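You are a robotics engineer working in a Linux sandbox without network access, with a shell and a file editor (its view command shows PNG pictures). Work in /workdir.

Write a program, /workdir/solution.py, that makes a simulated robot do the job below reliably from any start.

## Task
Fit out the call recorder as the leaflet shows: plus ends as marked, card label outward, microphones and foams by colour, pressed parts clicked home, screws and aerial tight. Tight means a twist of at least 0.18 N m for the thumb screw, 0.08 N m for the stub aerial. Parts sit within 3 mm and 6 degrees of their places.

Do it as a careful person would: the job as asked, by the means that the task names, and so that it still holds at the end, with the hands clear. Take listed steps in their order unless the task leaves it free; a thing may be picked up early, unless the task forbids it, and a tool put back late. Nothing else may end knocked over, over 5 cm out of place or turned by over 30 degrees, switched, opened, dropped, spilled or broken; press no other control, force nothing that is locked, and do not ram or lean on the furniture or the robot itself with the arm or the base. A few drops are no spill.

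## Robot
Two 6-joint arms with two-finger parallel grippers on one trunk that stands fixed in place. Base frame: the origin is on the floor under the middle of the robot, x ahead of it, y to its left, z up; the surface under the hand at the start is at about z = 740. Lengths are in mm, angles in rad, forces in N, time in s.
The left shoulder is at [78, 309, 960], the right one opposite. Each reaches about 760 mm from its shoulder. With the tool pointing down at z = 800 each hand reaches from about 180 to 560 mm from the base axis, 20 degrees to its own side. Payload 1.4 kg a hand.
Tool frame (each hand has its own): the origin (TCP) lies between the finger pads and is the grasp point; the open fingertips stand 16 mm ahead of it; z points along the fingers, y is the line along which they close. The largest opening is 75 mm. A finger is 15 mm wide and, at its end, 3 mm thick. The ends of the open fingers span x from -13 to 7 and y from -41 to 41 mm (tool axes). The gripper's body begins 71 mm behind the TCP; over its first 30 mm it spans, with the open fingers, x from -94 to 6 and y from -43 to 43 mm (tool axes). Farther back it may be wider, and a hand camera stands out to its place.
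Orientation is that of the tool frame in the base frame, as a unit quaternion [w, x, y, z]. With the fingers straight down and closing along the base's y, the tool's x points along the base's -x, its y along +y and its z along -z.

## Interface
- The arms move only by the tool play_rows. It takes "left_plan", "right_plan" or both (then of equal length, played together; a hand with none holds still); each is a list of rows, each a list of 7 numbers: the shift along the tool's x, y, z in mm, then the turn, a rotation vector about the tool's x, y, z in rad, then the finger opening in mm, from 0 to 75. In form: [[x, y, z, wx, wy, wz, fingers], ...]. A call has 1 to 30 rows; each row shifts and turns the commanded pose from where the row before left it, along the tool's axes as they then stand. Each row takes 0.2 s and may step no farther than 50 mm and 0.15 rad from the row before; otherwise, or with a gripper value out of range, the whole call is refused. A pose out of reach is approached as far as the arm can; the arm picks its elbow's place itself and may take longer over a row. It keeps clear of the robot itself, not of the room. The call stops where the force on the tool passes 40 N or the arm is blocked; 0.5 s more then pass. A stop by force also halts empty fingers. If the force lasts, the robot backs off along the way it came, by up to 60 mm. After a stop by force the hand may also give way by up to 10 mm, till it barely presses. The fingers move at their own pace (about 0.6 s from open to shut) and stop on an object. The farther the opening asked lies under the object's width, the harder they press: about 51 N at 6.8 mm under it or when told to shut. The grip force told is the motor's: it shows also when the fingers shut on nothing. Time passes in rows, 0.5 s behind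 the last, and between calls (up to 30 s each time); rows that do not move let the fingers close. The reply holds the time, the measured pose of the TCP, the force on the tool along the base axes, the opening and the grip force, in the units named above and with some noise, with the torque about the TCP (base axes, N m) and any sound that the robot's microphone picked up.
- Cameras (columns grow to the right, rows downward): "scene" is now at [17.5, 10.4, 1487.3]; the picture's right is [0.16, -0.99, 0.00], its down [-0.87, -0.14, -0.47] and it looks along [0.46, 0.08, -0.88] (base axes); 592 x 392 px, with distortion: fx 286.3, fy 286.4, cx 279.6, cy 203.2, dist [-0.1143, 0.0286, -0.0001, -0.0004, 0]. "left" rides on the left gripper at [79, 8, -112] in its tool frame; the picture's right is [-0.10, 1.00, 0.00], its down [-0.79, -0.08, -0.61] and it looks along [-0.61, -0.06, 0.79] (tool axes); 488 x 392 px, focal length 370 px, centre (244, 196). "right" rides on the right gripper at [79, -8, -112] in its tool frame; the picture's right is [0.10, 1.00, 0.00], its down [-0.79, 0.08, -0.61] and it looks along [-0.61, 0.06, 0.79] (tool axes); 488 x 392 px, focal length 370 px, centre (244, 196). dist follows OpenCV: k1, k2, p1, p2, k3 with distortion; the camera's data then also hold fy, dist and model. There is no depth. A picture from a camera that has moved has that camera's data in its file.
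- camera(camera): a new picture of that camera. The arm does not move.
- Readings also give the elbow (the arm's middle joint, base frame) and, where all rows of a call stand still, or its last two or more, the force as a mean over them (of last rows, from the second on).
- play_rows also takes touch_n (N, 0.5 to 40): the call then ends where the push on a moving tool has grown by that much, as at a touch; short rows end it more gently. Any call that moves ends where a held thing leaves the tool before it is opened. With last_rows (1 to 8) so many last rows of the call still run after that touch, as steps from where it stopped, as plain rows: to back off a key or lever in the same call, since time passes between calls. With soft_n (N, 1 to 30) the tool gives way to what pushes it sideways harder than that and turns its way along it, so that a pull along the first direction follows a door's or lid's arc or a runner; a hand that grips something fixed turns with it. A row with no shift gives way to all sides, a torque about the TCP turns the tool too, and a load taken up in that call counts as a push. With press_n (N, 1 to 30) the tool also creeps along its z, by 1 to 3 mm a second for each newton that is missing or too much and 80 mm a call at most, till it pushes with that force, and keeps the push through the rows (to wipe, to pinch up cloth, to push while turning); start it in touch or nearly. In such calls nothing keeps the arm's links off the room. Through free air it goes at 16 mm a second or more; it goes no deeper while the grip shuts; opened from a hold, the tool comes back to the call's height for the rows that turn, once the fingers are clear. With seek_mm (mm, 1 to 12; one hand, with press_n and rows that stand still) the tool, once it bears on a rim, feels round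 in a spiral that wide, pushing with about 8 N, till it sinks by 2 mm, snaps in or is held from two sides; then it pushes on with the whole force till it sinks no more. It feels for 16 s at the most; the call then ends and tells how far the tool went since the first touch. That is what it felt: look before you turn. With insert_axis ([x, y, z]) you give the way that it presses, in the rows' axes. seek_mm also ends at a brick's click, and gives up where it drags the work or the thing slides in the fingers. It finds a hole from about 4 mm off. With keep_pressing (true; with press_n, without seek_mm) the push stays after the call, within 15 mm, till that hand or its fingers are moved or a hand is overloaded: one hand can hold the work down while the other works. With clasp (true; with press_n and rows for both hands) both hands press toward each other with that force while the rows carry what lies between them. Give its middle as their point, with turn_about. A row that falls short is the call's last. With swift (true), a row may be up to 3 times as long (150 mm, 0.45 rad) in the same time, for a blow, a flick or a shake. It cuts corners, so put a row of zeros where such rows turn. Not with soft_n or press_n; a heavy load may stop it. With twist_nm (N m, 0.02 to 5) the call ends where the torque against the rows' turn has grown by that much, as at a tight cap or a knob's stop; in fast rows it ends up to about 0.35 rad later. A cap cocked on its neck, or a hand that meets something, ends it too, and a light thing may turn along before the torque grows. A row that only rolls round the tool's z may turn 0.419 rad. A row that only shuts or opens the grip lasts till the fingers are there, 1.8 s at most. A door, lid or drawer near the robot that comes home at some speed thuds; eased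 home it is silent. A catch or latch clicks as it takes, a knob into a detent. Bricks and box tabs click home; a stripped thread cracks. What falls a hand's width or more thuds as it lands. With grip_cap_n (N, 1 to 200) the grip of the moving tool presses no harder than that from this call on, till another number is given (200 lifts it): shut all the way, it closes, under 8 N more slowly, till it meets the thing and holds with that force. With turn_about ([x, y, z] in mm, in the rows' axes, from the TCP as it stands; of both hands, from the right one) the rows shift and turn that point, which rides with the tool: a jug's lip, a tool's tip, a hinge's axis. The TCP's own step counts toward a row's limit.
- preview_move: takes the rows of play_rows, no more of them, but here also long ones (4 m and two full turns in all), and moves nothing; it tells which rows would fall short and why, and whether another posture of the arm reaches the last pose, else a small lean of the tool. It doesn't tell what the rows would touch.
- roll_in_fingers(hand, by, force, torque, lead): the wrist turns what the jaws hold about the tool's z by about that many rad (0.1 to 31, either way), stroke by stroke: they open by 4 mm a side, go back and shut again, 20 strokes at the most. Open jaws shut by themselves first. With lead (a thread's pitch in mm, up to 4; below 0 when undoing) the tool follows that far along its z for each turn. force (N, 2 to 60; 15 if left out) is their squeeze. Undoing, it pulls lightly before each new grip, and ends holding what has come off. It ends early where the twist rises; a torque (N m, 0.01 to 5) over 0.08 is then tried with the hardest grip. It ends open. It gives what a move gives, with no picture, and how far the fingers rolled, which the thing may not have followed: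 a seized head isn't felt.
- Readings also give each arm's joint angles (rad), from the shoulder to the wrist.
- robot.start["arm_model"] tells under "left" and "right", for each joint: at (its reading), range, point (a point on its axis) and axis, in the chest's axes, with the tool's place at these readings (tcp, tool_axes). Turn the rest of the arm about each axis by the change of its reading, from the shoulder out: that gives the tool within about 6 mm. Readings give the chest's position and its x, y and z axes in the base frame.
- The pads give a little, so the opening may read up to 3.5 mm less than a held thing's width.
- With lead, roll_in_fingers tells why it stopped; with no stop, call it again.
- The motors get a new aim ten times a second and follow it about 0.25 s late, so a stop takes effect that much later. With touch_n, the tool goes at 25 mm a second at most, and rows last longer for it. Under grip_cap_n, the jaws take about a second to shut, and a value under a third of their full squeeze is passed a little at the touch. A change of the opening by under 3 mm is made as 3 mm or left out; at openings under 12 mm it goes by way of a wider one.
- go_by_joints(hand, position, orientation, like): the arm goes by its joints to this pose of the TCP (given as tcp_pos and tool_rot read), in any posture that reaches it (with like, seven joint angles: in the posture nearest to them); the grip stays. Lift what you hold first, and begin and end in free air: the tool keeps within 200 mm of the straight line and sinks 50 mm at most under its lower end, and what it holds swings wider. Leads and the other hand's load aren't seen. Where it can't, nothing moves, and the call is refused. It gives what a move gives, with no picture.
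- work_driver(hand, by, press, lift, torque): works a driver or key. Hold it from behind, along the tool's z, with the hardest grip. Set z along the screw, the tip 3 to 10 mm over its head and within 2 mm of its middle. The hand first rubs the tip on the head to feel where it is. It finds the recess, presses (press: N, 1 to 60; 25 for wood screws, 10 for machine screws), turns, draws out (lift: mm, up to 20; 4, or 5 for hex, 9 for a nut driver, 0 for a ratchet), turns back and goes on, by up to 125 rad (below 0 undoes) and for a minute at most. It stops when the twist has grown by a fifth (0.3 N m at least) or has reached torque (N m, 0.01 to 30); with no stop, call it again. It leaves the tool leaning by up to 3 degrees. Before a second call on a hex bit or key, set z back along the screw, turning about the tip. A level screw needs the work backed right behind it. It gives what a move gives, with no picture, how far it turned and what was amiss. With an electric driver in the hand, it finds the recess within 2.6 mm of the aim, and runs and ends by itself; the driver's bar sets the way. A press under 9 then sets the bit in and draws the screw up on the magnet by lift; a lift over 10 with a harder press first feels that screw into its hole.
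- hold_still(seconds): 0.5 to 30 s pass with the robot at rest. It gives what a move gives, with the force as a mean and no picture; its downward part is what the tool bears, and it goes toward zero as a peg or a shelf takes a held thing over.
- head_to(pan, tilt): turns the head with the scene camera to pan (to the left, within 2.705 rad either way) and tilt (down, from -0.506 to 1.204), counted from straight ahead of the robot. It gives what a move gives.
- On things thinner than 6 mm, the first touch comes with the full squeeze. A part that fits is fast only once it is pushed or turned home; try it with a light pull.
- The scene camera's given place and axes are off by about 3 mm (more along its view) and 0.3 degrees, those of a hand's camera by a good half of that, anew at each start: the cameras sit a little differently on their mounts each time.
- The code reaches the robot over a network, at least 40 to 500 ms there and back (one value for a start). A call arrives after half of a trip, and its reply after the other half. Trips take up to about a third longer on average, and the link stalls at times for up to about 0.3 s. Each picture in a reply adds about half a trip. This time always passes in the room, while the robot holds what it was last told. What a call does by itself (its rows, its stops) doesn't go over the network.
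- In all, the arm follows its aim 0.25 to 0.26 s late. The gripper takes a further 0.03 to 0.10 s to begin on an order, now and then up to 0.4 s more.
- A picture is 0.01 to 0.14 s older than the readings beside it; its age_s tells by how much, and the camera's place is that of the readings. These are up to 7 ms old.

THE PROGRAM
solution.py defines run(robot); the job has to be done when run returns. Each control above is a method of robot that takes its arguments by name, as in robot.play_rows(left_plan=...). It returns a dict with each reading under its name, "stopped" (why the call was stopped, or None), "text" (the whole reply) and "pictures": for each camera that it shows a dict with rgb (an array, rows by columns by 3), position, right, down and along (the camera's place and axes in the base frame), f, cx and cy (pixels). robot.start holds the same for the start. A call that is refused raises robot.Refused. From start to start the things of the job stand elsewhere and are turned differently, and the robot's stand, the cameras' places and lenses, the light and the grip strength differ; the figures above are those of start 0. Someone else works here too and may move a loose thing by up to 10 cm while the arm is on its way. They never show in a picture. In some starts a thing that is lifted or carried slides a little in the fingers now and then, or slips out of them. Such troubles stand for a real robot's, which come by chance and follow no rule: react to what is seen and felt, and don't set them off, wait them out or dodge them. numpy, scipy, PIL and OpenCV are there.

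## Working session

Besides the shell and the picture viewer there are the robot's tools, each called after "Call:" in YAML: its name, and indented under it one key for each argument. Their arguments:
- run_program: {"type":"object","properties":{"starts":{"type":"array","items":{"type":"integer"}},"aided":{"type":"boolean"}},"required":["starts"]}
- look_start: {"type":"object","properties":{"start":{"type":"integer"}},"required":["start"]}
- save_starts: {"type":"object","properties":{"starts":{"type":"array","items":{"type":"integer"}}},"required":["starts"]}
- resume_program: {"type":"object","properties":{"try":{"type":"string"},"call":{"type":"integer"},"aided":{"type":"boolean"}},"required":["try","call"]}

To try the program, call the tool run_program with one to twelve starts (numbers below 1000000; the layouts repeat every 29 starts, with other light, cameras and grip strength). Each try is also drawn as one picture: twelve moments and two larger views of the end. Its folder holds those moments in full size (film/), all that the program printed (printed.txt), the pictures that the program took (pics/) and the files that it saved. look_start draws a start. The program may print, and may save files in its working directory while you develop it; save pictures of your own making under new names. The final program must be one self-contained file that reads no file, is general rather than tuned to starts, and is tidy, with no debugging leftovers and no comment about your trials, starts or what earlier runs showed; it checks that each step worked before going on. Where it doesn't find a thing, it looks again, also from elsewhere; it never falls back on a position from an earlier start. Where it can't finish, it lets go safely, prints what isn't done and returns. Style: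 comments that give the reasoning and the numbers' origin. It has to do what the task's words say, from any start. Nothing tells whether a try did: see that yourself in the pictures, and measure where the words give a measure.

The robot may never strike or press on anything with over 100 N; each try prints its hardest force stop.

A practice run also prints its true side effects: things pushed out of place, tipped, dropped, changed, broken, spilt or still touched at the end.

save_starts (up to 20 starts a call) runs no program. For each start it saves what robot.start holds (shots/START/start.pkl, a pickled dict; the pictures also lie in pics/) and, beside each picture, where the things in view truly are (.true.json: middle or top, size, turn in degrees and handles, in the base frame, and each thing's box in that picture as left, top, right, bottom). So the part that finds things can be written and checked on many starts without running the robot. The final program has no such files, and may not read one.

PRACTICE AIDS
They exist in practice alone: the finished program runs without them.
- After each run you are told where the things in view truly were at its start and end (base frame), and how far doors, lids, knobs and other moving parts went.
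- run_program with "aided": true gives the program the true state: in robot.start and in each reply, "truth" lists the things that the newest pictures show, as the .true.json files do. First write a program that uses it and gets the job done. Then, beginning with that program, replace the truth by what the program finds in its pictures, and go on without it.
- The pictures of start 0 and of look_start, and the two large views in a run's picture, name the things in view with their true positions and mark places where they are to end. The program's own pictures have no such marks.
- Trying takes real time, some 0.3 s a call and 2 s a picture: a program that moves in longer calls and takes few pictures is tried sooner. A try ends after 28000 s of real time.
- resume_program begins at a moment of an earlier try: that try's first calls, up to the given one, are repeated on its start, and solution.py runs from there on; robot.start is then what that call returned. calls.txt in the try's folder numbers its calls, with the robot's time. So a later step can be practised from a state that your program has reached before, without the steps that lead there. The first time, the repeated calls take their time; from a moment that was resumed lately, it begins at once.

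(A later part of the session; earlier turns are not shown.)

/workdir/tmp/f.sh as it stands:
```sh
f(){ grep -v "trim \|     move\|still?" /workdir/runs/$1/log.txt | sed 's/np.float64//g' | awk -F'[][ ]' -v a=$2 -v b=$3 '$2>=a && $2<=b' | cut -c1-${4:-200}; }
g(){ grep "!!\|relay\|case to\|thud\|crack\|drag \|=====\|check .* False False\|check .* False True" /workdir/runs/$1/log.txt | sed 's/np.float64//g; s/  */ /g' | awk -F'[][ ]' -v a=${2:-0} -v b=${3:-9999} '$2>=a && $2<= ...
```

```bash
cd /workdir; . tmp/f.sh; echo 92; g 034_start92 0 9999 150; echo 89; g 034_start89 0 9999 150
```

```text
92
[37 88] case to [370. 50.] 1.83 left 2.8 [ 0.3 -0.57 -0.77] ['cell 2', 'cell 4']
[37 88] relay cell 2 left 5.5 [ 320. -135.95 752.71] [-0. -1. -0.]
[44 106] !! Trying again: the cell 2 is not where it was
[50 115] case to [370. 50.] 1.83 left 2.8 [ 0.3 -0.57 -0.77] ['cell 2', 'cell 4']
[50 115] relay cell 2 right 5.3 [ 377.01 -177.01 752.71] [-0.71 0.71 -0. ]
[80 170] case to [370. 75.] 1.83 left 2.8 [ 0.3 -0.57 -0.77] ['cell 4']
[80 170] relay cell 4 right 5.6 [ 400. -144.05 752.71] [ 0. 1. -0.]
[105 208] case to [370. 75.] 1.83 left 2.8 [ 0.3 -0.57 -0.77] []
[130 256] ===== cell cell 4 right 2.8 [ 0. 0.02 -1. ] [398.0, -126.0, 753.0] yaw 90.0 tilt 0
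[164 313] ===== cell cell 1 left 3.2 [ 0.06 -0.1 -0.99] [341.0, 329.0, 753.0] yaw -57.0 tilt 0
[200 373] ===== cell cell 2 right 3.5 [-0.13 0.13 -0.98] [359.0, -161.0, 753.0] yaw 136.0 tilt 155
[239 437] ===== cell cell 3 left 4.4 [-0.01 0.01 -1. ] [525.0, 326.0, 762.0] yaw -47.0 tilt 17
[274 492] ===== card card left 2.7 [ 0.02 0.26 -0.96] [545.0, 394.0, 765.0] yaw -92.0 tilt 0
[323 560] ===== drier drier left 2.3 [-0.01 0.01 -1. ] [475.0, 329.0, 755.0] yaw -108.0 tilt 0
[366 619] relay lid left 13.2 [380. 340. 734.] [0. 0. 1.]
[393 661] ===== lid lid left 2.4 [-0. -0.01 -1. ] [380.0, 334.0, 760.0] yaw 120.0 tilt 0
[431 712] ===== thumb screw screw 2 right 2.6 [-0.01 -0.02 -1. ] [477.0, -243.0, 770.0] yaw -104.0 tilt 0
[463 766] check screw 2 False False 0 True [0.25 5.99 0. ] [423.0, -20.0, 791.0] yaw 107.0 tilt 0 [374.0, 72.0, 764.0] yaw 106.0 tilt 0
[560 992] relay screw 1 right 11.0 [360. -97.1 752.76] [-0. -1. -0.]
[589 1037] ===== thumb screw screw 1 right 4.2 [-0. 0.57 -0.82] [359.0, -122.0, 753.0] yaw 1.0 tilt 90
[623 1088] check screw 1 False False 0 True [1. 6.2 0.01] [366.0, 176.0, 791.0] yaw -173.0 tilt 0 [375.0, 72.0, 764.0] yaw 106.0 tilt 0
[722 1318] ===== aerial aerial right 3.1 [-0. 0. -1.] [526.0, -302.0, 804.0] yaw -104.0 tilt 0
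[755 1372] check aerial False False 0 True [0.12 3.12 0. ] [317.0, 55.0, 818.0] yaw 140.0 tilt 0 [375.0, 72.0, 764.0] yaw 106.0 tilt 0
[823 1533] drag red microphone right -0.25 [-79.67 -46. 0. ] [ 0.75 0.21 -0.62] [-0.27 0.96 -0. ] [23.24 13.42 5.5 ] [719.0, -120.0, 750.0] yaw -79.0 
[838 1559] relay red microphone right 16.3 [297. -97. 752.25] [ 0.71 -0.71 -0.07]
[849 1583] !! Trying again: the fingers shut to 25.3 mm on the red microphone
[856 1594] relay red microphone right 19.3 [297. -97. 752.25] [ 0.71 -0.71 -0.07]
[868 1620] !! Trying again: the fingers shut to 25.8 mm on the red microphone
[875 1629] relay red microphone right 22.3 [297. -97. 752.25] [ 0.71 -0.71 -0.07]
[905 1678] ===== red microphone red microphone right 5.1 [-0.36 0.35 -0.87] [321.0, -123.0, 750.0] yaw -127.0 tilt 94
[936 1722] check red microphone False False 0 True [1.39 1.96 0.01] [341.0, -26.0, 802.0] yaw -70.0 tilt 0 [375.0, 72.0, 764.0] yaw 106.0 tilt 0
[959 1762] relay yellow microphone right 14.6 [360. -87.48 752.25] [-0. -1. -0.07]
[993 1820] ===== yellow microphone yellow microphone right 5.3 [ 0. 0.63 -0.78] [356.0, -124.0, 750.0] yaw -169.0 tilt 94
[1031 1874] check yellow microphone False False 0 True [0.57 1.21 0.01] [293.0, 137.0, 802.0] yaw -92.0 tilt 0 [375.0, 72.0, 764.0] yaw 106.0 tilt 0
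[1055 1915] ===== red foam red foam right 2.6 [-0. 0. -1.] [503.0, -126.0, 790.0] yaw -104.0 tilt 0
[1111 1987] check red foam False False 0 True [0.54 1.28 0. ] [340.0, -26.0, 830.0] yaw -89.0 tilt 0 [375.0, 72.0, 764.0] yaw 106.0 tilt 0
[1126 2011] ===== yellow foam yellow foam right 2.8 [ 0.3 0.39 -0.87] [488.0, -185.0, 790.0] yaw -104.0 tilt 0
[1169 2066] >> heard: thud, thud, thud, thud
[1175 2072] check yellow foam False False 0 False [0.06 1.58 0. ] [850.0, 730.0, 16.0] yaw 119.0 tilt 90 [375.0, 72.0, 764.0] yaw 106.0 tilt 0
[1313 2382] !! Trying again: no yellow foam or no case is to be seen
[1460 2700] !! Trying again: no yellow foam or no case is to be seen
[1618 3109] !! Trying again: no yellow foam or no case is to be seen
[1620 3111] !! Trying again: no yellow foam or no case is to be seen
[1622 3114] !! Trying again: no yellow foam or no case is to be seen
[1624 3116] !! Trying again: no yellow foam or no case is to be seen
[1626 3118] !! Trying again: no yellow foam or no case is to be seen
[1628 3120] !! Trying again: no yellow foam or no case is to be seen
[1630 3122] !! Trying again: no yellow foam or no case is to be seen
[1632 3124] !! Trying again: no yellow foam or no case is to be seen
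89
[70 161] case to [ 350. -125.] 3.14 right 45 [-0.02 0.5 -0.87] []
[96 203] ===== cell cell 2 right 2.8 [-0. -0. -1.] [334.0, 3.0, 753.0] yaw -178.0 tilt 0
[133 255] ===== cell cell 1 right 3.1 [ 0.01 0.28 -0.96] [312.0, 116.0, 753.0] yaw -92.0 tilt 0
[178 317] ===== cell cell 4 left 4.1 [-0.16 -0.18 -0.97] [470.0, 42.0, 762.0] yaw 47.0 tilt 63
[216 385] relay cell 3 right 9.0 [337.01 22.99 752.71] [-0.71 0.71 -0. ]
[245 437] ===== cell cell 3 right 2.8 [-0.06 0.06 -1. ] [312.0, 37.0, 753.0] yaw 135.0 tilt 46
[280 488] ===== card card left 3.8 [-0.02 -0.26 -0.97] [442.0, 196.0, 765.0] yaw -94.0 tilt 0
[317 547] !! Trying again: the card did not go down into its place
[426 697] !! Trying again: the card did not go down into its place
[475 772] !! Trying again: the card did not go down into its place
[525 849] !! Trying again: the card did not go down into its place
[579 931] ===== drier drier right 4.0 [ 0.67 0.2 -0.71] [674.0, -80.0, 755.0] yaw -109.0 tilt 0
[659 1044] !! Trying again: the drier did not go down into its place
[750 1155] !! Trying again: the drier did not find its way in
[841 1268] !! Trying again: the drier did not find its way in
[856 1291] ===== drier drier right 2.4 [ 0. 0. -1.] [322.0, 84.0, 755.0] yaw 29.0 tilt 0
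[909 1369] relay lid left 14.9 [340. 280. 734.] [0. 0. 1.]
[941 1424] ===== lid lid left 2.7 [ 0.23 0.13 -0.97] [339.0, 279.0, 760.0] yaw -150.0 tilt 0
[993 1497] ===== thumb screw screw 2 right 4.1 [-0.04 0.57 -0.82] [277.0, -415.0, 753.0] yaw 95.0 tilt 90
[1033 1558] check screw 2 False False 0 True [1.01 6.61 0.01] [450.0, -101.0, 791.0] yaw -120.0 tilt 0 [348.0, -122.0, 764.0] yaw -180.0 tilt 0
[1134 1801] relay screw 1 right 8.1 [303.81 23.81 752.76] [ 0.71 0.71 -0. ]
[1158 1842] ===== thumb screw screw 1 left 4.2 [-0.4 -0.4 -0.82] [318.0, 41.0, 752.0] yaw -45.0 tilt 90
[1191 1898] check screw 1 False False 0 True [0.65 5.63 0.01] [246.0, -102.0, 791.0] yaw 68.0 tilt 0 [348.0, -122.0, 764.0] yaw -179.0 tilt 0
[1287 2132] ===== aerial aerial right 3.3 [ 0. 0. -1.] [532.0, -522.0, 804.0] yaw -111.0 tilt 0
[1333 2195] check aerial False False 0 True [0.48 3.79 0. ] [349.0, -182.0, 818.0] yaw -80.0 tilt 0 [348.0, -122.0, 764.0] yaw -179.0 tilt 0
[1392 2320] !! Trying again: the red microphone is out of reach
[1395 2333] !! Trying again: the red microphone is out of reach
[1397 2341] !! Trying again: the red microphone is out of reach
[1399 2350] !! Trying again: the red microphone is out of reach
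[1401 2359] !! Trying again: the red microphone is out of reach
[1403 2367] !! Trying again: the red microphone is out of reach
```

```bash
cd /workdir && for s in 87 94 96 97 103 104 107 110 112 115; do echo "== $s"; grep "!!\|thud\|crack\|realigned\|check .* False False\|check .* False True\|check .* True False" runs/034_start$s/log.txt | sed 's/np.float64//g; s/  */ /g' | grep -v "check thumb screw False False\|check aerial False False\|check drier True False\|check lid True False\|foam False False 0\|microphone False False 0"| cut -c1-150; grep "check card" runs/034_start$s/log.txt | cut -c1-130; done
```

```text
== 87
[147 337] realigned False [ 2.33 -2.59 0.32 0. -0.01 -0.01] ov/0147.jpg
[147 337] !! Trying again: the cell 3 is not where it was
[530 1029] check screw 2 False False 0 True [0.69 6.11 0.02] [422.0, 18.0, 791.0] yaw -180.0 tilt 0 [352.0, 96.0, 764.0] yaw 120.0 tilt 0
[860 1645] check screw 1 False False 0 True [1.19 6.1 0.01] [319.0, 194.0, 791.0] yaw -112.0 tilt 0 [353.0, 95.0, 764.0] yaw 121.0 tilt 0
[1329 2608] !! The recorder is fitted out.
[334 660] check card True True 1 False [ 0.25 -0.6   0.01] [359.0, 176.0, 762.0] yaw 120.0 tilt 1 [352.0, 96.0, 764.0] yaw 120.0 t
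== 94
[110 213] !! Trying again: stopped in row 1 (left hand): the held thing left the tool; the commanded pose is now the measured one
[509 852] check screw 1 False False 0 True [3.5 4.33 0.07] [285.0, 108.0, 791.0] yaw 82.0 tilt 0 [305.0, 6.0, 764.0] yaw -90.0 tilt 0
[592 1071] !! Trying again: stopped in row 26 (left hand): the held thing left the tool; the commanded pose is now the measured one
[642 1162] realigned False [-3.4 -1.72 0.41 -0.01 0.01 -0.01] ov/0642.jpg
[642 1162] !! Trying again: the screw 2 is not where it was
[683 1227] check screw 2 False False 0 True [3.69 3.88 0.09] [283.0, -95.0, 791.0] yaw -36.0 tilt 0 [305.0, 6.0, 764.0] yaw -90.0 tilt 0
[1184 2211] !! Trying again: the yellow foam did not come along
[1206 2248] !! The recorder is fitted out.
[330 558] check card True True 1 True [ 0.47 -0.55  0.04] [259.0, -59.0, 762.0] yaw -90.0 tilt 2 [305.0, 6.0, 764.0] yaw -90.0 til
== 96
[264 495] !! Trying again: stopped in row 5 (left hand): the held thing left the tool; the commanded pose is now the measured one
[486 828] !! Trying again: the fingers did not get round the screw 2
[559 947] check screw 2 False False 0 True [0.68 6.24 0.04] [334.0, -98.0, 791.0] yaw 67.0 tilt 0 [311.0, 4.0, 764.0] yaw 91.0 tilt 0
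[650 1174] !! Trying again: stopped in row 3 (right hand): the held thing left the tool; the commanded pose is now the measured one
[761 1363] check screw 1 False False 0 True [0.69 5.9 0.02] [330.0, 106.0, 791.0] yaw 80.0 tilt 0 [311.0, 4.0, 764.0] yaw 91.0 tilt 0
[854 1595] !! Trying again: stopped in row 18 (left hand): the held thing left the tool; the commanded pose is now the measured one
[1237 2241] !! The recorder is fitted out.
[369 646] check card True True 1 True [ 0.69 -0.4   0.02] [356.0, 71.0, 762.0] yaw 91.0 tilt 1 [311.0, 4.0, 764.0] yaw 91.0 tilt 0
== 97
[434 834] check screw 2 False False 0 True [0.31 5.33 0. ] [283.0, 52.0, 791.0] yaw -47.0 tilt 0 [304.0, -50.0, 764.0] yaw -90.0 tilt 0
[522 1082] !! Trying again: stopped in row 28 (left hand): the held thing left the tool; the commanded pose is now the measured one
[603 1247] check screw 1 False False 0 True [0.63 6.6 0.03] [283.0, -151.0, 791.0] yaw -105.0 tilt 0 [304.0, -49.0, 764.0] yaw -90.0 tilt 0
[1134 2344] !! The recorder is fitted out.
[288 557] check card True True 1 True [ 0.81 -0.44  0.02] [259.0, -115.0, 762.0] yaw -89.0 tilt 1 [305.0, -49.0, 764.0] yaw -90.0 
== 103
[209 366] check cell 4 False False 0 True [3.43 9.82 0.01] [362.0, 128.0, 770.0] yaw 179.0 tilt 1 [368.0, 84.0, 764.0] yaw 179.0 tilt 0
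[429 698] check screw 2 False False 0 True [0.71 6.06 0. ] [471.0, 103.0, 791.0] yaw -124.0 tilt 0 [368.0, 84.0, 764.0] yaw 179.0 tilt 0
[591 1032] check screw 1 False False 0 True [1.91 5.96 0.02] [267.0, 106.0, 791.0] yaw -80.0 tilt 0 [369.0, 84.0, 764.0] yaw 179.0 tilt 0
[1054 1881] !! Trying again: the yellow foam did not come along
[1082 1930] !! The recorder is fitted out.
[269 452] check card True True 1 True [ 0.88 -1.36  0.05] [302.0, 131.0, 762.0] yaw 179.0 tilt 0 [368.0, 84.0, 764.0] yaw 179.0 ti
== 104
[141 282] check cell 4 False False 0 True [ 1.6 10.44 0.01] [475.0, -179.0, 771.0] yaw 161.0 tilt 8 [407.0, -202.0, 764.0] yaw 161.0 tilt 0
[200 387] realigned False [-1.79 -1.86 -0.89 0. 0.01 0. ] ov/0200.jpg
[200 387] !! Trying again: the cell 3 is not where it was
[267 494] realigned True [ 1.87 -13.66 -16.08 0.03 0.01 0. ] ov/0267.jpg
[289 542] !! Trying again: there is no room for the hand
[441 797] check card False False 0 True [0.6 3.85 0.02] [356.0, -138.0, 767.0] yaw 162.0 tilt 1 [405.0, -202.0, 764.0] yaw 162.0 tilt 0
[648 1141] check screw 2 False False 0 True [1.31 6.25 0.01] [508.0, -214.0, 791.0] yaw -116.0 tilt 0 [405.0, -202.0, 764.0] yaw 162.0 tilt 0
[804 1475] check screw 1 False False 0 True [0.25 5.76 0. ] [315.0, -150.0, 791.0] yaw -78.0 tilt 0 [405.0, -202.0, 764.0] yaw 162.0 tilt 0
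[1005 1917] !! Trying again: the fingers shut to 25.4 mm on the red microphone
[1026 1953] !! Trying again: the fingers shut to 25.4 mm on the red microphone
[1300 2376] !! The recorder is fitted out.
[441 797] check card False False 0 True [0.6  3.85 0.02] [356.0, -138.0, 767.0] yaw 162.0 tilt 1 [405.0, -202.0, 764.0] yaw 162.0 
[460 826] check card True True 1 True [ 0.51 -0.95  0.03] [356.0, -138.0, 762.0] yaw 163.0 tilt 1 [405.0, -202.0, 764.0] yaw 162.0
== 107
[132 270] !! Trying again: stopped in row 10 (right hand): the held thing left the tool; the commanded pose is now the measured one
[363 667] check drier False False 0 True [3.08 1.01 0.01] [313.0, 44.0, 761.0] yaw 8.0 tilt 0 [316.0, -21.0, 764.0] yaw 91.0 tilt 0
[514 936] check screw 1 False False 0 True [0.49 6.01 0.01] [338.0, -124.0, 791.0] yaw -83.0 tilt 0 [316.0, -22.0, 764.0] yaw 91.0 tilt 0
[599 1166] !! Trying again: stopped in row 25 (right hand): the held thing left the tool; the commanded pose is now the measured one
[691 1348] check screw 2 False False 0 True [1.05 5.95 0.02] [336.0, 80.0, 791.0] yaw 113.0 tilt 0 [316.0, -23.0, 764.0] yaw 90.0 tilt 0
[1131 2264] !! The recorder is fitted out.
[316 593] check card True True 1 True [1.38 0.16 0.02] [361.0, 45.0, 762.0] yaw 91.0 tilt 1 [316.0, -21.0, 764.0] yaw 91.0 tilt 0
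== 110
[147 294] realigned False [ 0.54 0.32 -0.62 0. 0. -0. ] ov/0147.jpg
[147 294] !! Trying again: the cell 4 is not where it was
[327 588] realigned True [ 0.44 -1.17 -0.31 -0.01 -0. 0. ] ov/0327.jpg
[522 925] check screw 2 False False 0 True [2.28 5.08 0. ] [281.0, -26.0, 791.0] yaw 66.0 tilt 0 [301.0, -129.0, 764.0] yaw -90.0 tilt 0
[611 1157] !! Trying again: stopped in row 1 (right hand): the held thing left the tool; the commanded pose is now the measured one
[687 1289] check screw 1 False False 0 True [1.53 5.57 0.01] [279.0, -229.0, 791.0] yaw -108.0 tilt 0 [301.0, -127.0, 764.0] yaw -91.0 tilt 0
[1317 2426] !! Trying again: the yellow foam did not come along
[1340 2469] !! The recorder is fitted out.
[321 575] check card True True 1 True [ 0.72 -1.26  0.02] [255.0, -195.0, 762.0] yaw -90.0 tilt 0 [301.0, -129.0, 764.0] yaw -90.0
== 112
[93 166] check cell 1 False False 0 True [0.54 8.4 0.02] [304.0, -121.0, 771.0] yaw -89.0 tilt 3 [302.0, -178.0, 764.0] yaw -89.0 tilt 0
[466 837] check card False False 0 True [0.48 1.87 0. ] [255.0, -247.0, 767.0] yaw -89.0 tilt 0 [300.0, -180.0, 764.0] yaw -89.0 tilt 0
[619 1057] check screw 2 False False 0 True [0.76 7.36 0.01] [277.0, -79.0, 791.0] yaw 50.0 tilt 0 [300.0, -180.0, 764.0] yaw -89.0 tilt 0
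[759 1346] check screw 1 False False 0 True [1.21 5.43 0.01] [280.0, -282.0, 791.0] yaw 59.0 tilt 0 [299.0, -180.0, 764.0] yaw -89.0 tilt 0
[1248 2170] !! Trying again: the yellow foam did not come along
[1274 2203] !! The recorder is fitted out.
[466 837] check card False False 0 True [0.48 1.87 0.  ] [255.0, -247.0, 767.0] yaw -89.0 tilt 0 [300.0, -180.0, 764.0] yaw -89.0 
[487 864] check card True True 1 True [ 0.48 -2.14  0.01] [255.0, -247.0, 762.0] yaw -88.0 tilt 0 [300.0, -180.0, 764.0] yaw -89.0
== 115
[138 273] check cell 3 False False 1 True [1.32 6.34 0.01] [265.0, 60.0, 767.0] yaw -90.0 tilt 11 [309.0, 3.0, 764.0] yaw -90.0 tilt 0
[434 749] !! Trying again: stopped in row 10 (left hand): the held thing left the tool; the commanded pose is now the measured one
[558 967] check screw 2 False False 0 True [0.63 5.84 0.02] [288.0, 105.0, 791.0] yaw 68.0 tilt 0 [309.0, 3.0, 764.0] yaw -90.0 tilt 0
[656 1217] !! Trying again: there is no room for the hand
[731 1336] check screw 1 False False 0 True [0.57 6.14 0.02] [288.0, -99.0, 791.0] yaw -108.0 tilt 0 [309.0, 3.0, 764.0] yaw -90.0 tilt 0
[968 1869] !! Trying again: the red microphone is out of reach
[1240 2322] !! The recorder is fitted out.
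[323 549] check card True True 1 True [ 0.55 -0.64  0.02] [263.0, -63.0, 762.0] yaw -90.0 tilt 1 [309.0, 3.0, 764.0] yaw -90.0 til
```

```bash
cd /workdir && . tmp/f.sh; f 034_start92 1126 1180 200; sed -n 1160,1175p runs/034_start92/calls.txt
```

```text
[1126 2011] look right [('case', (0.66), (0.43)), ('red foam', (0.72), (1.0))] ov/1126.jpg
[1126 2011] check red foam True True 1 True [ 0.43 -0.66  0.  ] [341.0, -26.0, 829.0] yaw -89.0 tilt 0 [375.0, 72.0, 764.0] yaw 106.0 tilt 0
[1126 2011] advance yellow foam
[1126 2011] ===== yellow foam yellow foam right 2.8 [ 0.3   0.39 -0.87] [488.0, -185.0, 790.0] yaw -104.0 tilt 0
[1130 2019] look right [('yellow foam', (0.49), (1.0))] ov/1130.jpg
[1133 2022] look right [('yellow foam', (0.47), (0.99))] ov/1133.jpg
[1137 2028] at grip 14 [ 0.62 -0.75 -0.01  0.01  0.01 -0.  ]
[1140 2033]  pinch 30.8 30.8
[1142 2035]    >> stopped in row 2 (right hand): the held thing left the tool; the commanded pose is now the measured one
[1143 2036]  pinch 30.45 31.5
[1145 2038]    >> stopped in row 2 (right hand): the held thing left the tool; the commanded pose is now the measured one
[1146 2039]  pinch 29.75 29.9
[1146 2039] shut 29.9 0.5
[1147 2041] lifted [ 1.27  1.77  0.45  0.    0.   -0.  ]
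[1149 2042] look right [('yellow foam', (0.33), (0.97))] ov/1149.jpg
[1149 2042] in hand [ 0.91 -0.01 -0.65 -0.   -0.01  0.  ] yellow foam:[-0.7  0.9 -0.8]
[1149 2042] advance yellow foam
[1152 2048] look right [('case', (0.81), (0.21)), ('yellow foam', (0.49), (0.96))] ov/1152.jpg
[1158 2053] look right [('case', (0.72), (0.36)), ('yellow foam', (0.52), (0.97))] ov/1158.jpg
[1158 2053] in hand [ 8.14  0.79 -3.84  0.02 -0.2  -0.01] case:[-1.8  0.2  0.3] yellow foam:[-0.4  3.4 -4.8]
[1166 2062] look right [('yellow foam', (0.47), (0.96))] ov/1166.jpg
[1166 2062] hop [ 0.09 -0.05] -> [ 0.72 -0.5  16.17] [1.7, 2.5, 1.7] [1.24 1.63]
[1169 2066]    >> heard: thud, thud, thud, thud
[1175 2072] look right [('case', (0.79), (0.33)), ('yellow foam', 0.0, (1.0))] ov/1175.jpg
[1175 2072] check yellow foam False False 0 False [0.06 1.58 0.  ] [850.0, 730.0, 16.0] yaw 119.0 tilt 90 [375.0, 72.0, 764.0] yaw 106.0 tilt 0
[1175 2072] advance yellow foam
[1180 2088] lost yellow foam
[1180 2088] inspect left [291.86 136.91 790.  ] doubt: ['leaflet', 'yellow foam'] ov/1180.jpg
1160 2055.7 s play_rows
1161 2056.8 s play_rows
1162 2058.0 s play_rows
1163 2059.3 s play_rows
1164 2061.1 s play_rows
1165 2061.1 s camera
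1166 2062.2 s hold_still
1167 2063.9 s play_rows
1168 2064.8 s play_rows
1169 2065.8 s play_rows
1170 2066.9 s play_rows
1171 2067.9 s play_rows
1172 2069.8 s play_rows
1173 2071.2 s play_rows
1174 2071.2 s camera
1175 2072.3 s hold_still
```

```bash
cd /workdir && . tmp/f.sh; for s in 94 103 110 112; do n=$(grep "did not come along" runs/034_start$s/log.txt | head -1 | awk -F'[][ ]' '{print $2}'); echo "== $s"; f 034_start$s $((n-30)) $((n+45)) 170 | grep -v "look \|bear\|hop"; done
```

```text
== 94
[1163 2178] check yellow foam False False 0 True [ 2.76 11.54  0.24] [360.0, -76.0, 845.0] yaw -80.0 tilt 16 [305.0, 6.0, 764.0] yaw -91.0 tilt 0
[1163 2178] advance yellow foam
[1163 2178] ===== yellow foam yellow foam right 2.4 [ 0.17 -0.16 -0.97] [360.0, -76.0, 845.0] yaw -80.0 tilt 16
[1173 2198] at grip 14 [-0.79 -0.44 -0.01 -0.    0.   -0.  ]
[1176 2202]  pinch 30.8 31.9
[1179 2205]  pinch 29.9 29.9
[1179 2205] shut 29.9 0.3
[1180 2208] lifted [-1.53  2.26  2.07 -0.01  0.01 -0.01]
[1184 2211] in hand [ 11.72  -2.63 -53.91  -0.26  -0.14   2.07] yellow foam:[ 3.7 -2.6  3.7]
[1184 2211] !! Trying again: the yellow foam did not come along
[1186 2214] advance yellow foam
[1189 2218] inspect right [367.72 -81.6  790.  ] doubt: ['leaflet'] ov/1189.jpg
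[1198 2232]    >> heard: snap
[1203 2238] check yellow foam True True 1 True [ 0.47 -0.24  0.01] [364.0, -79.0, 829.0] yaw -85.0 tilt 0 [305.0, 6.0, 764.0] yaw -91.0 tilt 0
[1206 2248] !! The recorder is fitted out.
== 103
[1034 1845] check yellow foam False False 0 True [ 4.19 10.97  0.27] [289.0, 24.0, 846.0] yaw -25.0 tilt 20 [369.0, 84.0, 764.0] yaw 179.0 tilt 0
[1034 1845] advance yellow foam
[1034 1845] ===== yellow foam yellow foam left 2.5 [-0.    0.01 -1.  ] [289.0, 24.0, 846.0] yaw -25.0 tilt 20
[1045 1870] at grip 14 [-0.02  0.17  1.24  0.    0.    0.  ]
[1048 1874]  pinch 30.8 31.8
[1050 1876]    >> stopped in row 2 (left hand): the held thing left the tool; the commanded pose is now the measured one
[1051 1877]  pinch 29.95 29.8
[1051 1877] shut 29.8 0.4
[1052 1879] lifted [ 1.47  0.52  1.01 -0.    0.01  0.  ]
[1054 1881] in hand [ 11.72  -1.04 -51.04   0.13  -0.01   3.13] yellow foam:[ 3.3 -1.   5.2]
[1054 1881] !! Trying again: the yellow foam did not come along
[1056 1884] advance yellow foam
[1061 1888] inspect left [286.27  23.95 790.  ] doubt: ['leaflet'] ov/1061.jpg
[1073 1914]    >> heard: snap
[1078 1920] check yellow foam True True 1 True [ 0.48 -0.17  0.  ] [283.0, 25.0, 829.0] yaw -20.0 tilt 0 [369.0, 84.0, 764.0] yaw 179.0 tilt 0
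[1082 1930] !! The recorder is fitted out.
== 110
[1296 2394] check yellow foam False False 0 True [ 0.86 13.46  0.23] [356.0, -212.0, 844.0] yaw 157.0 tilt 15 [302.0, -128.0, 764.0] yaw -91.0 tilt 0
[1296 2394] advance yellow foam
[1296 2394] ===== yellow foam yellow foam right 2.3 [ 0.21 -0.08 -0.97] [356.0, -212.0, 844.0] yaw 157.0 tilt 15
[1308 2413] at grip 14 [ 1.52 -0.43  0.95  0.01 -0.    0.01]
[1311 2417]  pinch 30.8 30.7
[1314 2422]  pinch 30.5 30.2
[1314 2422] shut 30.2 0.0
[1315 2424] lifted [ 1.25  0.73  0.32 -0.    0.01 -0.  ]
[1317 2426] in hand [-14.59  -1.67 -52.97  -0.1    0.17  -1.04] yellow foam:[-4.5 -0.2  4.1]
[1317 2426] !! Trying again: the yellow foam did not come along
[1319 2429] advance yellow foam
[1322 2435] inspect right [ 355.45 -214.18  790.  ] doubt: ['leaflet'] ov/1322.jpg
[1332 2455]    >> heard: snap
[1337 2461] check yellow foam True True 1 True [ 0.2  -0.08  0.01] [360.0, -214.0, 829.0] yaw 163.0 tilt 0 [301.0, -128.0, 764.0] yaw -91.0 tilt 0
[1340 2469] !! The recorder is fitted out.
== 112
[1232 2150] check yellow foam False False 0 True [ 3.37 10.91  0.26] [356.0, -266.0, 845.0] yaw 46.0 tilt 17 [300.0, -180.0, 764.0] yaw -89.0 tilt 0
[1232 2150] advance yellow foam
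[1232 2150] ===== yellow foam yellow foam right 2.4 [ 0.24  0.09 -0.97] [356.0, -266.0, 845.0] yaw 46.0 tilt 17
[1242 2162] at grip 14 [ 0.18  0.54  0.98 -0.01  0.   -0.02]
[1245 2166]  pinch 30.8 30.4
[1245 2166] shut 30.4 0.0
[1246 2168] lifted [ 1.98 -2.17  0.38  0.01  0.    0.  ]
[1248 2170] in hand [-16.51   3.55 -52.83  -0.27   0.16  -2.34] yellow foam:[-2.8 -0.5  4.5]
[1248 2170] !! Trying again: the yellow foam did not come along
[1250 2172] advance yellow foam
[1255 2176] inspect right [ 358.23 -264.46  790.  ] doubt: ['leaflet'] ov/1255.jpg
[1265 2189]    >> heard: snap
[1270 2195] check yellow foam True True 1 True [ 0.51 -0.46  0.  ] [361.0, -264.0, 829.0] yaw 40.0 tilt 0 [300.0, -180.0, 764.0] yaw -89.0 tilt 0
[1274 2203] !! The recorder is fitted out.
```

```bash
cd /workdir && . tmp/f.sh; for s in 87 92 94 96 97 103 104 107 110 112 115; do echo "== $s"; n=$(grep "===== red foam" runs/034_start$s/log.txt | head -1 | awk -F'[][ ]' '{print $2}'); f 034_start$s $n 9999 170 | grep "=====\|shut\|in hand.*case\|hop\|check .* foam\|snap" | head -12 | sed 's/  */ /g' | cut -c1-135; done; grep -n "FOAM\|foam" dev/p2_models.py
```

```text
== 87
[1191 2368] ===== red foam red foam right 2.5 [ 0.01 0.01 -1. ] [477.0, -166.0, 790.0] yaw -93.0 tilt 0
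[1208 2400] shut 29.7 0.6
[1218 2416] in hand [ 1.61 0.05 0.26 -0. -0.02 -0.01] case:[-0.7 -0.7 0.3] red foam:[-0.7 -0.4 -1.4]
[1227 2427] hop [ 0.47 -0.31] -> [-0.95 -1.05 20.65] [0.4, 0.4, 1.5] [1.14 1.16]
[1233 2437] hop [0.11 0.74] -> [-0.08 -0.68 12.86] [0.2, -0.1, 1.5] [1.14 1.16]
[1242 2450] check red foam False False 0 True [0.31 1.55 0.01] [345.0, -8.0, 830.0] yaw -57.0 tilt 0 [354.0, 96.0, 764.0] yaw 120.0 til
[1251 2470] >> heard: snap
[1256 2478] check red foam True True 1 True [ 0.36 -0.69 0. ] [345.0, -8.0, 829.0] yaw -57.0 tilt 0 [354.0, 96.0, 764.0] yaw 120.0 tilt
[1256 2478] ===== yellow foam yellow foam right 2.7 [ 0.07 0.22 -0.97] [474.0, -226.0, 790.0] yaw -93.0 tilt 0
[1273 2505] shut 30.0 0.5
[1283 2523] in hand [ 1.78 -0.01 2.41 -0. -0.06 0. ] case:[-0.6 -0.7 0.2] yellow foam:[-0.9 1.2 -0.2]
[1293 2538] hop [-0.34 0.02] -> [ 0.92 -2.59 20.16] [-0.8, -1.5, 1.0] [1.13 1.37]
== 92
[1055 1915] ===== red foam red foam right 2.6 [-0. 0. -1.] [503.0, -126.0, 790.0] yaw -104.0 tilt 0
[1084 1954] shut 29.9 0.4
[1094 1967] in hand [-1.79 -0.01 2.78 -0.01 0. -0.01] case:[-1.8 0.2 0.4] red foam:[-1.9 0.1 -0.9]
[1102 1976] hop [0.15 0.31] -> [-0.56 -0.02 11.99] [0.9, -0.2, 1.0] [1.19 1.15]
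[1111 1987] check red foam False False 0 True [0.54 1.28 0. ] [340.0, -26.0, 830.0] yaw -89.0 tilt 0 [375.0, 72.0, 764.0] yaw 106.0 til
[1121 2005] >> heard: snap
[1126 2011] check red foam True True 1 True [ 0.43 -0.66 0. ] [341.0, -26.0, 829.0] yaw -89.0 tilt 0 [375.0, 72.0, 764.0] yaw 106.0 til
[1126 2011] ===== yellow foam yellow foam right 2.8 [ 0.3 0.39 -0.87] [488.0, -185.0, 790.0] yaw -104.0 tilt 0
[1146 2039] shut 29.9 0.5
[1158 2053] in hand [ 8.14 0.79 -3.84 0.02 -0.2 -0.01] case:[-1.8 0.2 0.3] yellow foam:[-0.4 3.4 -4.8]
[1166 2062] hop [ 0.09 -0.05] -> [ 0.72 -0.5 16.17] [1.7, 2.5, 1.7] [1.24 1.63]
[1175 2072] check yellow foam False False 0 False [0.06 1.58 0. ] [850.0, 730.0, 16.0] yaw 119.0 tilt 90 [375.0, 72.0, 764.0] yaw 106.0
== 94
[1062 2022] ===== red foam red foam right 2.9 [ 0.41 0.28 -0.87] [501.0, -80.0, 790.0] yaw -91.0 tilt 0
[1076 2044] shut 30.4 0.0
[1086 2058] in hand [ 2.21 0.03 0.2 -0. -0.06 0.02] case:[ 1.6 -1.1 0.7] red foam:[ 2.6 0.1 -0.6]
[1091 2064] hop [0.41 0.07] -> [-0.5 1.57 16.82] [-0.1, 0.7, 1.8] [1.29 1.47]
[1100 2076] check red foam False False 0 True [0.43 1.25 0. ] [366.0, 90.0, 830.0] yaw -58.0 tilt 0 [305.0, 6.0, 764.0] yaw -91.0 tilt 
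[1108 2097] >> heard: snap
[1114 2106] check red foam True True 1 True [ 0.36 -0.21 0.01] [366.0, 91.0, 829.0] yaw -58.0 tilt 0 [305.0, 6.0, 764.0] yaw -91.0 tilt
[1114 2106] ===== yellow foam yellow foam right 2.5 [-0. -0.01 -1. ] [500.0, -140.0, 790.0] yaw -91.0 tilt 0
[1137 2144] shut 30.1 0.6
[1147 2158] in hand [ 0.82 0.11 0.45 -0. -0. -0.01] case:[ 1.6 -1.1 0.7] yellow foam:[ 2.8 -1.5 -0.3]
[1154 2166] hop [ 0.53 -0.25] -> [ 1.18 0.64 16.45] [-0.3, 0.0, 1.6] [1.12 1.19]
[1163 2178] check yellow foam False False 0 True [ 2.76 11.54 0.24] [360.0, -76.0, 845.0] yaw -80.0 tilt 16 [305.0, 6.0, 764.0] yaw -91
== 96
[1114 2056] ===== red foam red foam right 2.5 [-0. -0.01 -1. ] [481.0, -103.0, 790.0] yaw -87.0 tilt 0
[1128 2078] shut 30.4 0.0
[1140 2094] in hand [ 2.98 0.06 3.3 -0. -0.02 -0. ] case:[ 0.8 -2.6 0.7] red foam:[ 1.7 -1.5 0.3]
[1148 2105] hop [-0.12 0.34] -> [ 0.48 0.57 14.35] [0.4, 1.3, 0.0] [1.2 1.15]
[1157 2116] check red foam False False 0 True [0.43 1.43 0.01] [252.0, -82.0, 830.0] yaw 26.0 tilt 0 [311.0, 4.0, 764.0] yaw 91.0 tilt 
[1164 2127] >> heard: snap
[1169 2133] check red foam True True 1 True [0.6 0.57 0.01] [252.0, -82.0, 829.0] yaw 25.0 tilt 0 [311.0, 4.0, 764.0] yaw 91.0 tilt 0
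[1169 2133] ===== yellow foam yellow foam right 2.5 [-0. -0.02 -1. ] [484.0, -163.0, 790.0] yaw -87.0 tilt 0
[1193 2166] shut 30.2 0.4
[1203 2180] in hand [ 0.05 0.25 -1.92 0. -0.01 -0. ] case:[ 0.8 -2.6 0.6] yellow foam:[ 1.9 -2.9 -1.7]
[1208 2187] hop [0.12 0.34] -> [-0.53 -0.87 9.66] [2.0, 2.6, 0.3] [1.21 1.15]
[1217 2198] check yellow foam False False 0 True [0.61 1.86 0.01] [250.0, 88.0, 830.0] yaw -49.0 tilt 0 [311.0, 4.0, 764.0] yaw 91.0 ti
== 97
[1005 2106] ===== red foam red foam right 2.6 [-0. -0.01 -1. ] [477.0, -85.0, 790.0] yaw -90.0 tilt 0
[1026 2139] shut 30.4 0.8
[1037 2163] in hand [ 1.06 0.06 -1.03 -0. 0.03 -0. ] case:[-1.1 -0.9 0.9] red foam:[-0. -0.9 0.1]
[1042 2171] hop [ 0.34 -0.04] -> [-0.01 -0.3 11.13] [1.9, 3.5, -0.3] [1.25 1.13]
[1051 2185] check red foam False False 0 True [0.76 1.46 0. ] [364.0, 35.0, 830.0] yaw 139.0 tilt 0 [304.0, -49.0, 764.0] yaw -90.0 til
[1060 2210] >> heard: snap
[1067 2220] check red foam True True 1 True [ 0.47 -0.19 0.01] [364.0, 36.0, 829.0] yaw 140.0 tilt 0 [304.0, -49.0, 764.0] yaw -90.0 ti
[1067 2220] ===== yellow foam yellow foam right 2.4 [ 0. -0.01 -1. ] [476.0, -145.0, 790.0] yaw -90.0 tilt 0
[1091 2265] shut 30.4 0.8
[1102 2288] in hand [ 0.87 0.03 -0.49 -0. -0.02 -0. ] case:[-1.1 -0.8 0.7] yellow foam:[ 0.9 1.9 -1.1]
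[1109 2298] hop [-0.18 -0.44] -> [-2.06 0.2 12.61] [-1.1, 1.3, 2.5] [1.13 1.21]
[1118 2312] check yellow foam False False 0 True [1.01 1.85 0.01] [363.0, -134.0, 830.0] yaw 113.0 tilt 0 [304.0, -49.0, 764.0] yaw -90
== 103
[921 1684] ===== red foam red foam right 2.8 [ 0.31 0.4 -0.86] [471.0, -190.0, 790.0] yaw -92.0 tilt 0
[936 1707] shut 30.5 0.8
[946 1719] in hand [ 0.65 0.12 0.48 0. -0.05 0.01] case:[ 0.5 -0.6 -0.5] red foam:[ 0.9 0.6 -0.9]
[956 1732] hop [-0.34 -0.14] -> [-1.2 -1.49 11.33] [0.7, 0.2, 1.2] [1.32 1.25]
[965 1742] check red foam False False 0 True [0.29 1.41 0.01] [453.0, 23.0, 830.0] yaw -96.0 tilt 0 [369.0, 84.0, 764.0] yaw 179.0 tilt
[975 1765] >> heard: snap
[980 1771] check red foam True True 1 True [0.4 0.15 0.01] [453.0, 22.0, 829.0] yaw -96.0 tilt 0 [369.0, 84.0, 764.0] yaw 179.0 tilt 0
[980 1771] ===== yellow foam yellow foam right 2.4 [ 0.01 -0.02 -1. ] [469.0, -250.0, 790.0] yaw -92.0 tilt 0
[1008 1814] shut 30.0 0.3
[1020 1828] in hand [ 2.12 0.16 -1.45 -0. -0.02 0. ] case:[ 0.5 -0.6 -0.5] yellow foam:[ 0.8 0.4 -1.3]
[1025 1835] hop [-0.19 -0.25] -> [-0.03 -1.57 17.8 ] [0.4, -0.5, 2.3] [1.26 1.11]
[1034 1845] check yellow foam False False 0 True [ 4.19 10.97 0.27] [289.0, 24.0, 846.0] yaw -25.0 tilt 20 [369.0, 84.0, 764.0] yaw 179
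== 104
[1186 2206] ===== red foam red foam right 2.4 [ 0. -0. -1.] [468.0, -374.0, 790.0] yaw -93.0 tilt 0
[1201 2230] shut 29.9 0.6
[1211 2243] in hand [ 1. 0.11 2.15 -0. -0.01 -0. ] case:[-0.1 -0.2 -0.1] red foam:[-0.9 -0.5 -0.5]
[1220 2253] hop [ 0.57 -0.28] -> [ 0.64 0.79 19.42] [1.0, -0.2, 1.9] [1.1 1.25]
[1229 2264] check red foam False False 0 True [0.28 1.65 0. ] [467.0, -285.0, 830.0] yaw -75.0 tilt 0 [405.0, -201.0, 764.0] yaw 162.0 
[1237 2281] >> heard: snap
[1242 2287] check red foam True True 1 True [ 0.46 -0.88 0.01] [467.0, -285.0, 829.0] yaw -75.0 tilt 0 [405.0, -201.0, 764.0] yaw 162.0
[1242 2287] ===== yellow foam yellow foam right 2.4 [ 0.01 -0. -1. ] [465.0, -433.0, 790.0] yaw -93.0 tilt 0
[1255 2312] shut 30.0 0.7
[1265 2327] in hand [ 0.81 0.05 -1.68 -0. 0. -0.01] case:[-0.1 -0.2 -0.1] yellow foam:[ 0.3 1. -2.3]
[1271 2335] hop [-0.1 0.27] -> [-0.83 0.95 14.03] [2.0, -0.1, 0.6] [1.11 1.21]
[1280 2347] check yellow foam False False 0 True [0.65 1.14 0. ] [305.0, -232.0, 830.0] yaw -55.0 tilt 0 [405.0, -201.0, 764.0] yaw 162
== 107
[991 2021] ===== red foam red foam right 2.4 [-0. -0.01 -1. ] [462.0, -127.0, 790.0] yaw -84.0 tilt 0
[1036 2087] shut 30.8 0.5
[1046 2104] in hand [ 0.68 0.04 0.82 -0. 0. -0.01] case:[-1.7 -1.3 0.5] red foam:[-0.8 -2. 0.7]
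[1051 2112] hop [ 0.34 -0.33] -> [-0.71 0.75 11.27] [0.9, -0.2, 2.2] [1.21 1.14]
[1060 2126] check red foam False False 0 True [0.86 1.46 0. ] [256.0, -108.0, 830.0] yaw 7.0 tilt 0 [316.0, -23.0, 764.0] yaw 90.0 tilt
[1067 2139] >> heard: snap
[1073 2148] check red foam True True 1 True [ 0.13 -0.1 0. ] [256.0, -108.0, 829.0] yaw 7.0 tilt 0 [316.0, -23.0, 764.0] yaw 90.0 tilt 
[1073 2148] ===== yellow foam yellow foam right 2.5 [-0. -0.01 -1. ] [468.0, -186.0, 790.0] yaw -84.0 tilt 0
[1089 2178] shut 30.4 0.7
[1100 2200] in hand [ 1.37 -0.04 2.3 0. -0.01 -0. ] case:[-1.7 -1.3 0.5] yellow foam:[-1. -1.9 -0.7]
[1105 2208] hop [0.1 0.41] -> [-0.04 0.11 11.3 ] [-0.7, 0.7, 1.2] [1.22 1.16]
[1114 2222] check yellow foam False False 0 True [0.57 1.7 0. ] [255.0, 62.0, 830.0] yaw 136.0 tilt 0 [316.0, -23.0, 764.0] yaw 90.0 ti
== 110
[1089 2072] ===== red foam red foam right 2.4 [ 0.01 0. -1. ] [451.0, -228.0, 790.0] yaw -91.0 tilt 0
[1110 2103] shut 29.8 1.7
[1121 2123] in hand [ 1.87 0.13 -0.35 -0.01 -0.02 -0. ] case:[-2. -1.9 0.6] red foam:[-2.1 -0.4 -1. ]
[1126 2130] hop [ 0.21 -0.04] -> [-0.71 -0.88 10.57] [0.2, -0.2, 1.9] [1.19 1.13]
[1135 2142] check red foam False False 0 True [0.72 1.25 0. ] [362.0, -43.0, 830.0] yaw 142.0 tilt 0 [301.0, -127.0, 764.0] yaw -91.0 t
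[1144 2160] >> heard: snap
[1150 2168] check red foam True True 1 True [ 0.6 -0.79 0.01] [362.0, -43.0, 829.0] yaw 142.0 tilt 0 [301.0, -127.0, 764.0] yaw -91.0 t
[1150 2168] ===== yellow foam yellow foam right 2.3 [-0.01 0. -1. ] [449.0, -288.0, 790.0] yaw -91.0 tilt 0
[1187 2223] shut 30.0 0.3
[1197 2240] in hand [ 4.22 0.26 -4.55 0. -0.12 -0.01] case:[-2. -1.9 0.4] yellow foam:[-0.3 -1.4 -6.6]
[1201 2246] hop [ 0.37 -0.46] -> [ 1.4 -3.85 14.48] [2.7, 0.4, 2.2] [1.33 1.15]
[1210 2257] check yellow foam False False 0 False [0.17 1.51 0. ] [313.0, -160.0, 801.0] yaw 105.0 tilt 90 [301.0, -127.0, 764.0] yaw -
== 112
[1135 2017] ===== red foam red foam right 2.3 [ 0. 0. -1.] [435.0, -367.0, 790.0] yaw -98.0 tilt 0
[1151 2040] shut 30.4 0.4
[1162 2058] in hand [ 1.63 0.04 -0.83 -0. -0.01 -0.01] case:[0.3 1.6 0.6] red foam:[1.8 1.3 0.5]
[1167 2064] hop [0.53 0.42] -> [-0.36 -0.3 13.23] [-0.1, -0.1, 1.2] [1.15 1.16]
[1176 2074] check red foam False False 0 True [0.85 1.54 0.01] [358.0, -94.0, 830.0] yaw 149.0 tilt 0 [300.0, -180.0, 764.0] yaw -89.0 
[1184 2084] >> heard: snap
[1189 2090] check red foam True True 1 True [ 0.32 -0.26 0. ] [358.0, -94.0, 829.0] yaw 149.0 tilt 0 [300.0, -180.0, 764.0] yaw -89.0 t
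[1189 2090] ===== yellow foam yellow foam right 2.4 [-0.02 -0. -1. ] [427.0, -427.0, 790.0] yaw -98.0 tilt 0
[1206 2117] shut 30.0 0.7
[1216 2132] in hand [-0.46 0.16 -0.58 0. 0.01 -0. ] case:[0.3 1.6 0.5] yellow foam:[ 1.7 1.6 -0.8]
[1223 2139] hop [0.12 0.12] -> [-0.14 0.37 16.49] [2.6, 0.2, 1.7] [1.17 1.11]
[1232 2150] check yellow foam False False 0 True [ 3.37 10.91 0.26] [356.0, -266.0, 845.0] yaw 46.0 tilt 17 [300.0, -180.0, 764.0] yaw 
== 115
[1105 2110] ===== red foam red foam right 2.8 [-0.01 0.02 -1. ] [476.0, -86.0, 790.0] yaw -90.0 tilt 0
[1142 2164] shut 30.2 0.7
[1152 2177] in hand [-0.08 0.12 2.07 -0. 0. -0.01] case:[-0.4 -1.3 0.5] red foam:[-0.3 -0.8 -1.3]
[1157 2184] hop [ 0.1 -0.53] -> [-0.09 -0.51 13.83] [2.9, 4.0, 0.4] [1.26 1.1 ]
[1166 2196] check red foam False False 0 True [0.77 1.15 0.01] [369.0, 88.0, 830.0] yaw -40.0 tilt 0 [309.0, 3.0, 764.0] yaw -90.0 tilt
[1175 2219] >> heard: snap
[1180 2226] check red foam True True 1 True [ 0.24 -0.58 0.01] [369.0, 88.0, 829.0] yaw -40.0 tilt 0 [309.0, 3.0, 764.0] yaw -90.0 tilt
[1180 2226] ===== yellow foam yellow foam right 2.4 [-0. 0.01 -1. ] [476.0, -146.0, 790.0] yaw -90.0 tilt 0
[1196 2257] shut 30.4 0.1
[1210 2275] in hand [ 0.5 0.18 0.43 -0. 0.01 -0. ] case:[-0.3 -1.3 0.4] yellow foam:[-0.2 -1.7 -1.2]
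[1215 2282] hop [-0.08 0.34] -> [ 0.52 -0.02 11.92] [0.0, -0.1, 1.2] [1.2 1.18]
[1224 2294] check yellow foam False False 0 True [0.86 1.38 0.01] [369.0, -82.0, 830.0] yaw -68.0 tilt 0 [309.0, 3.0, 764.0] yaw -90.0 
145:def make_foam(colour):
168:FOAMS = {"red": make_foam(RED), "yellow": make_foam(YELLOW)}
```

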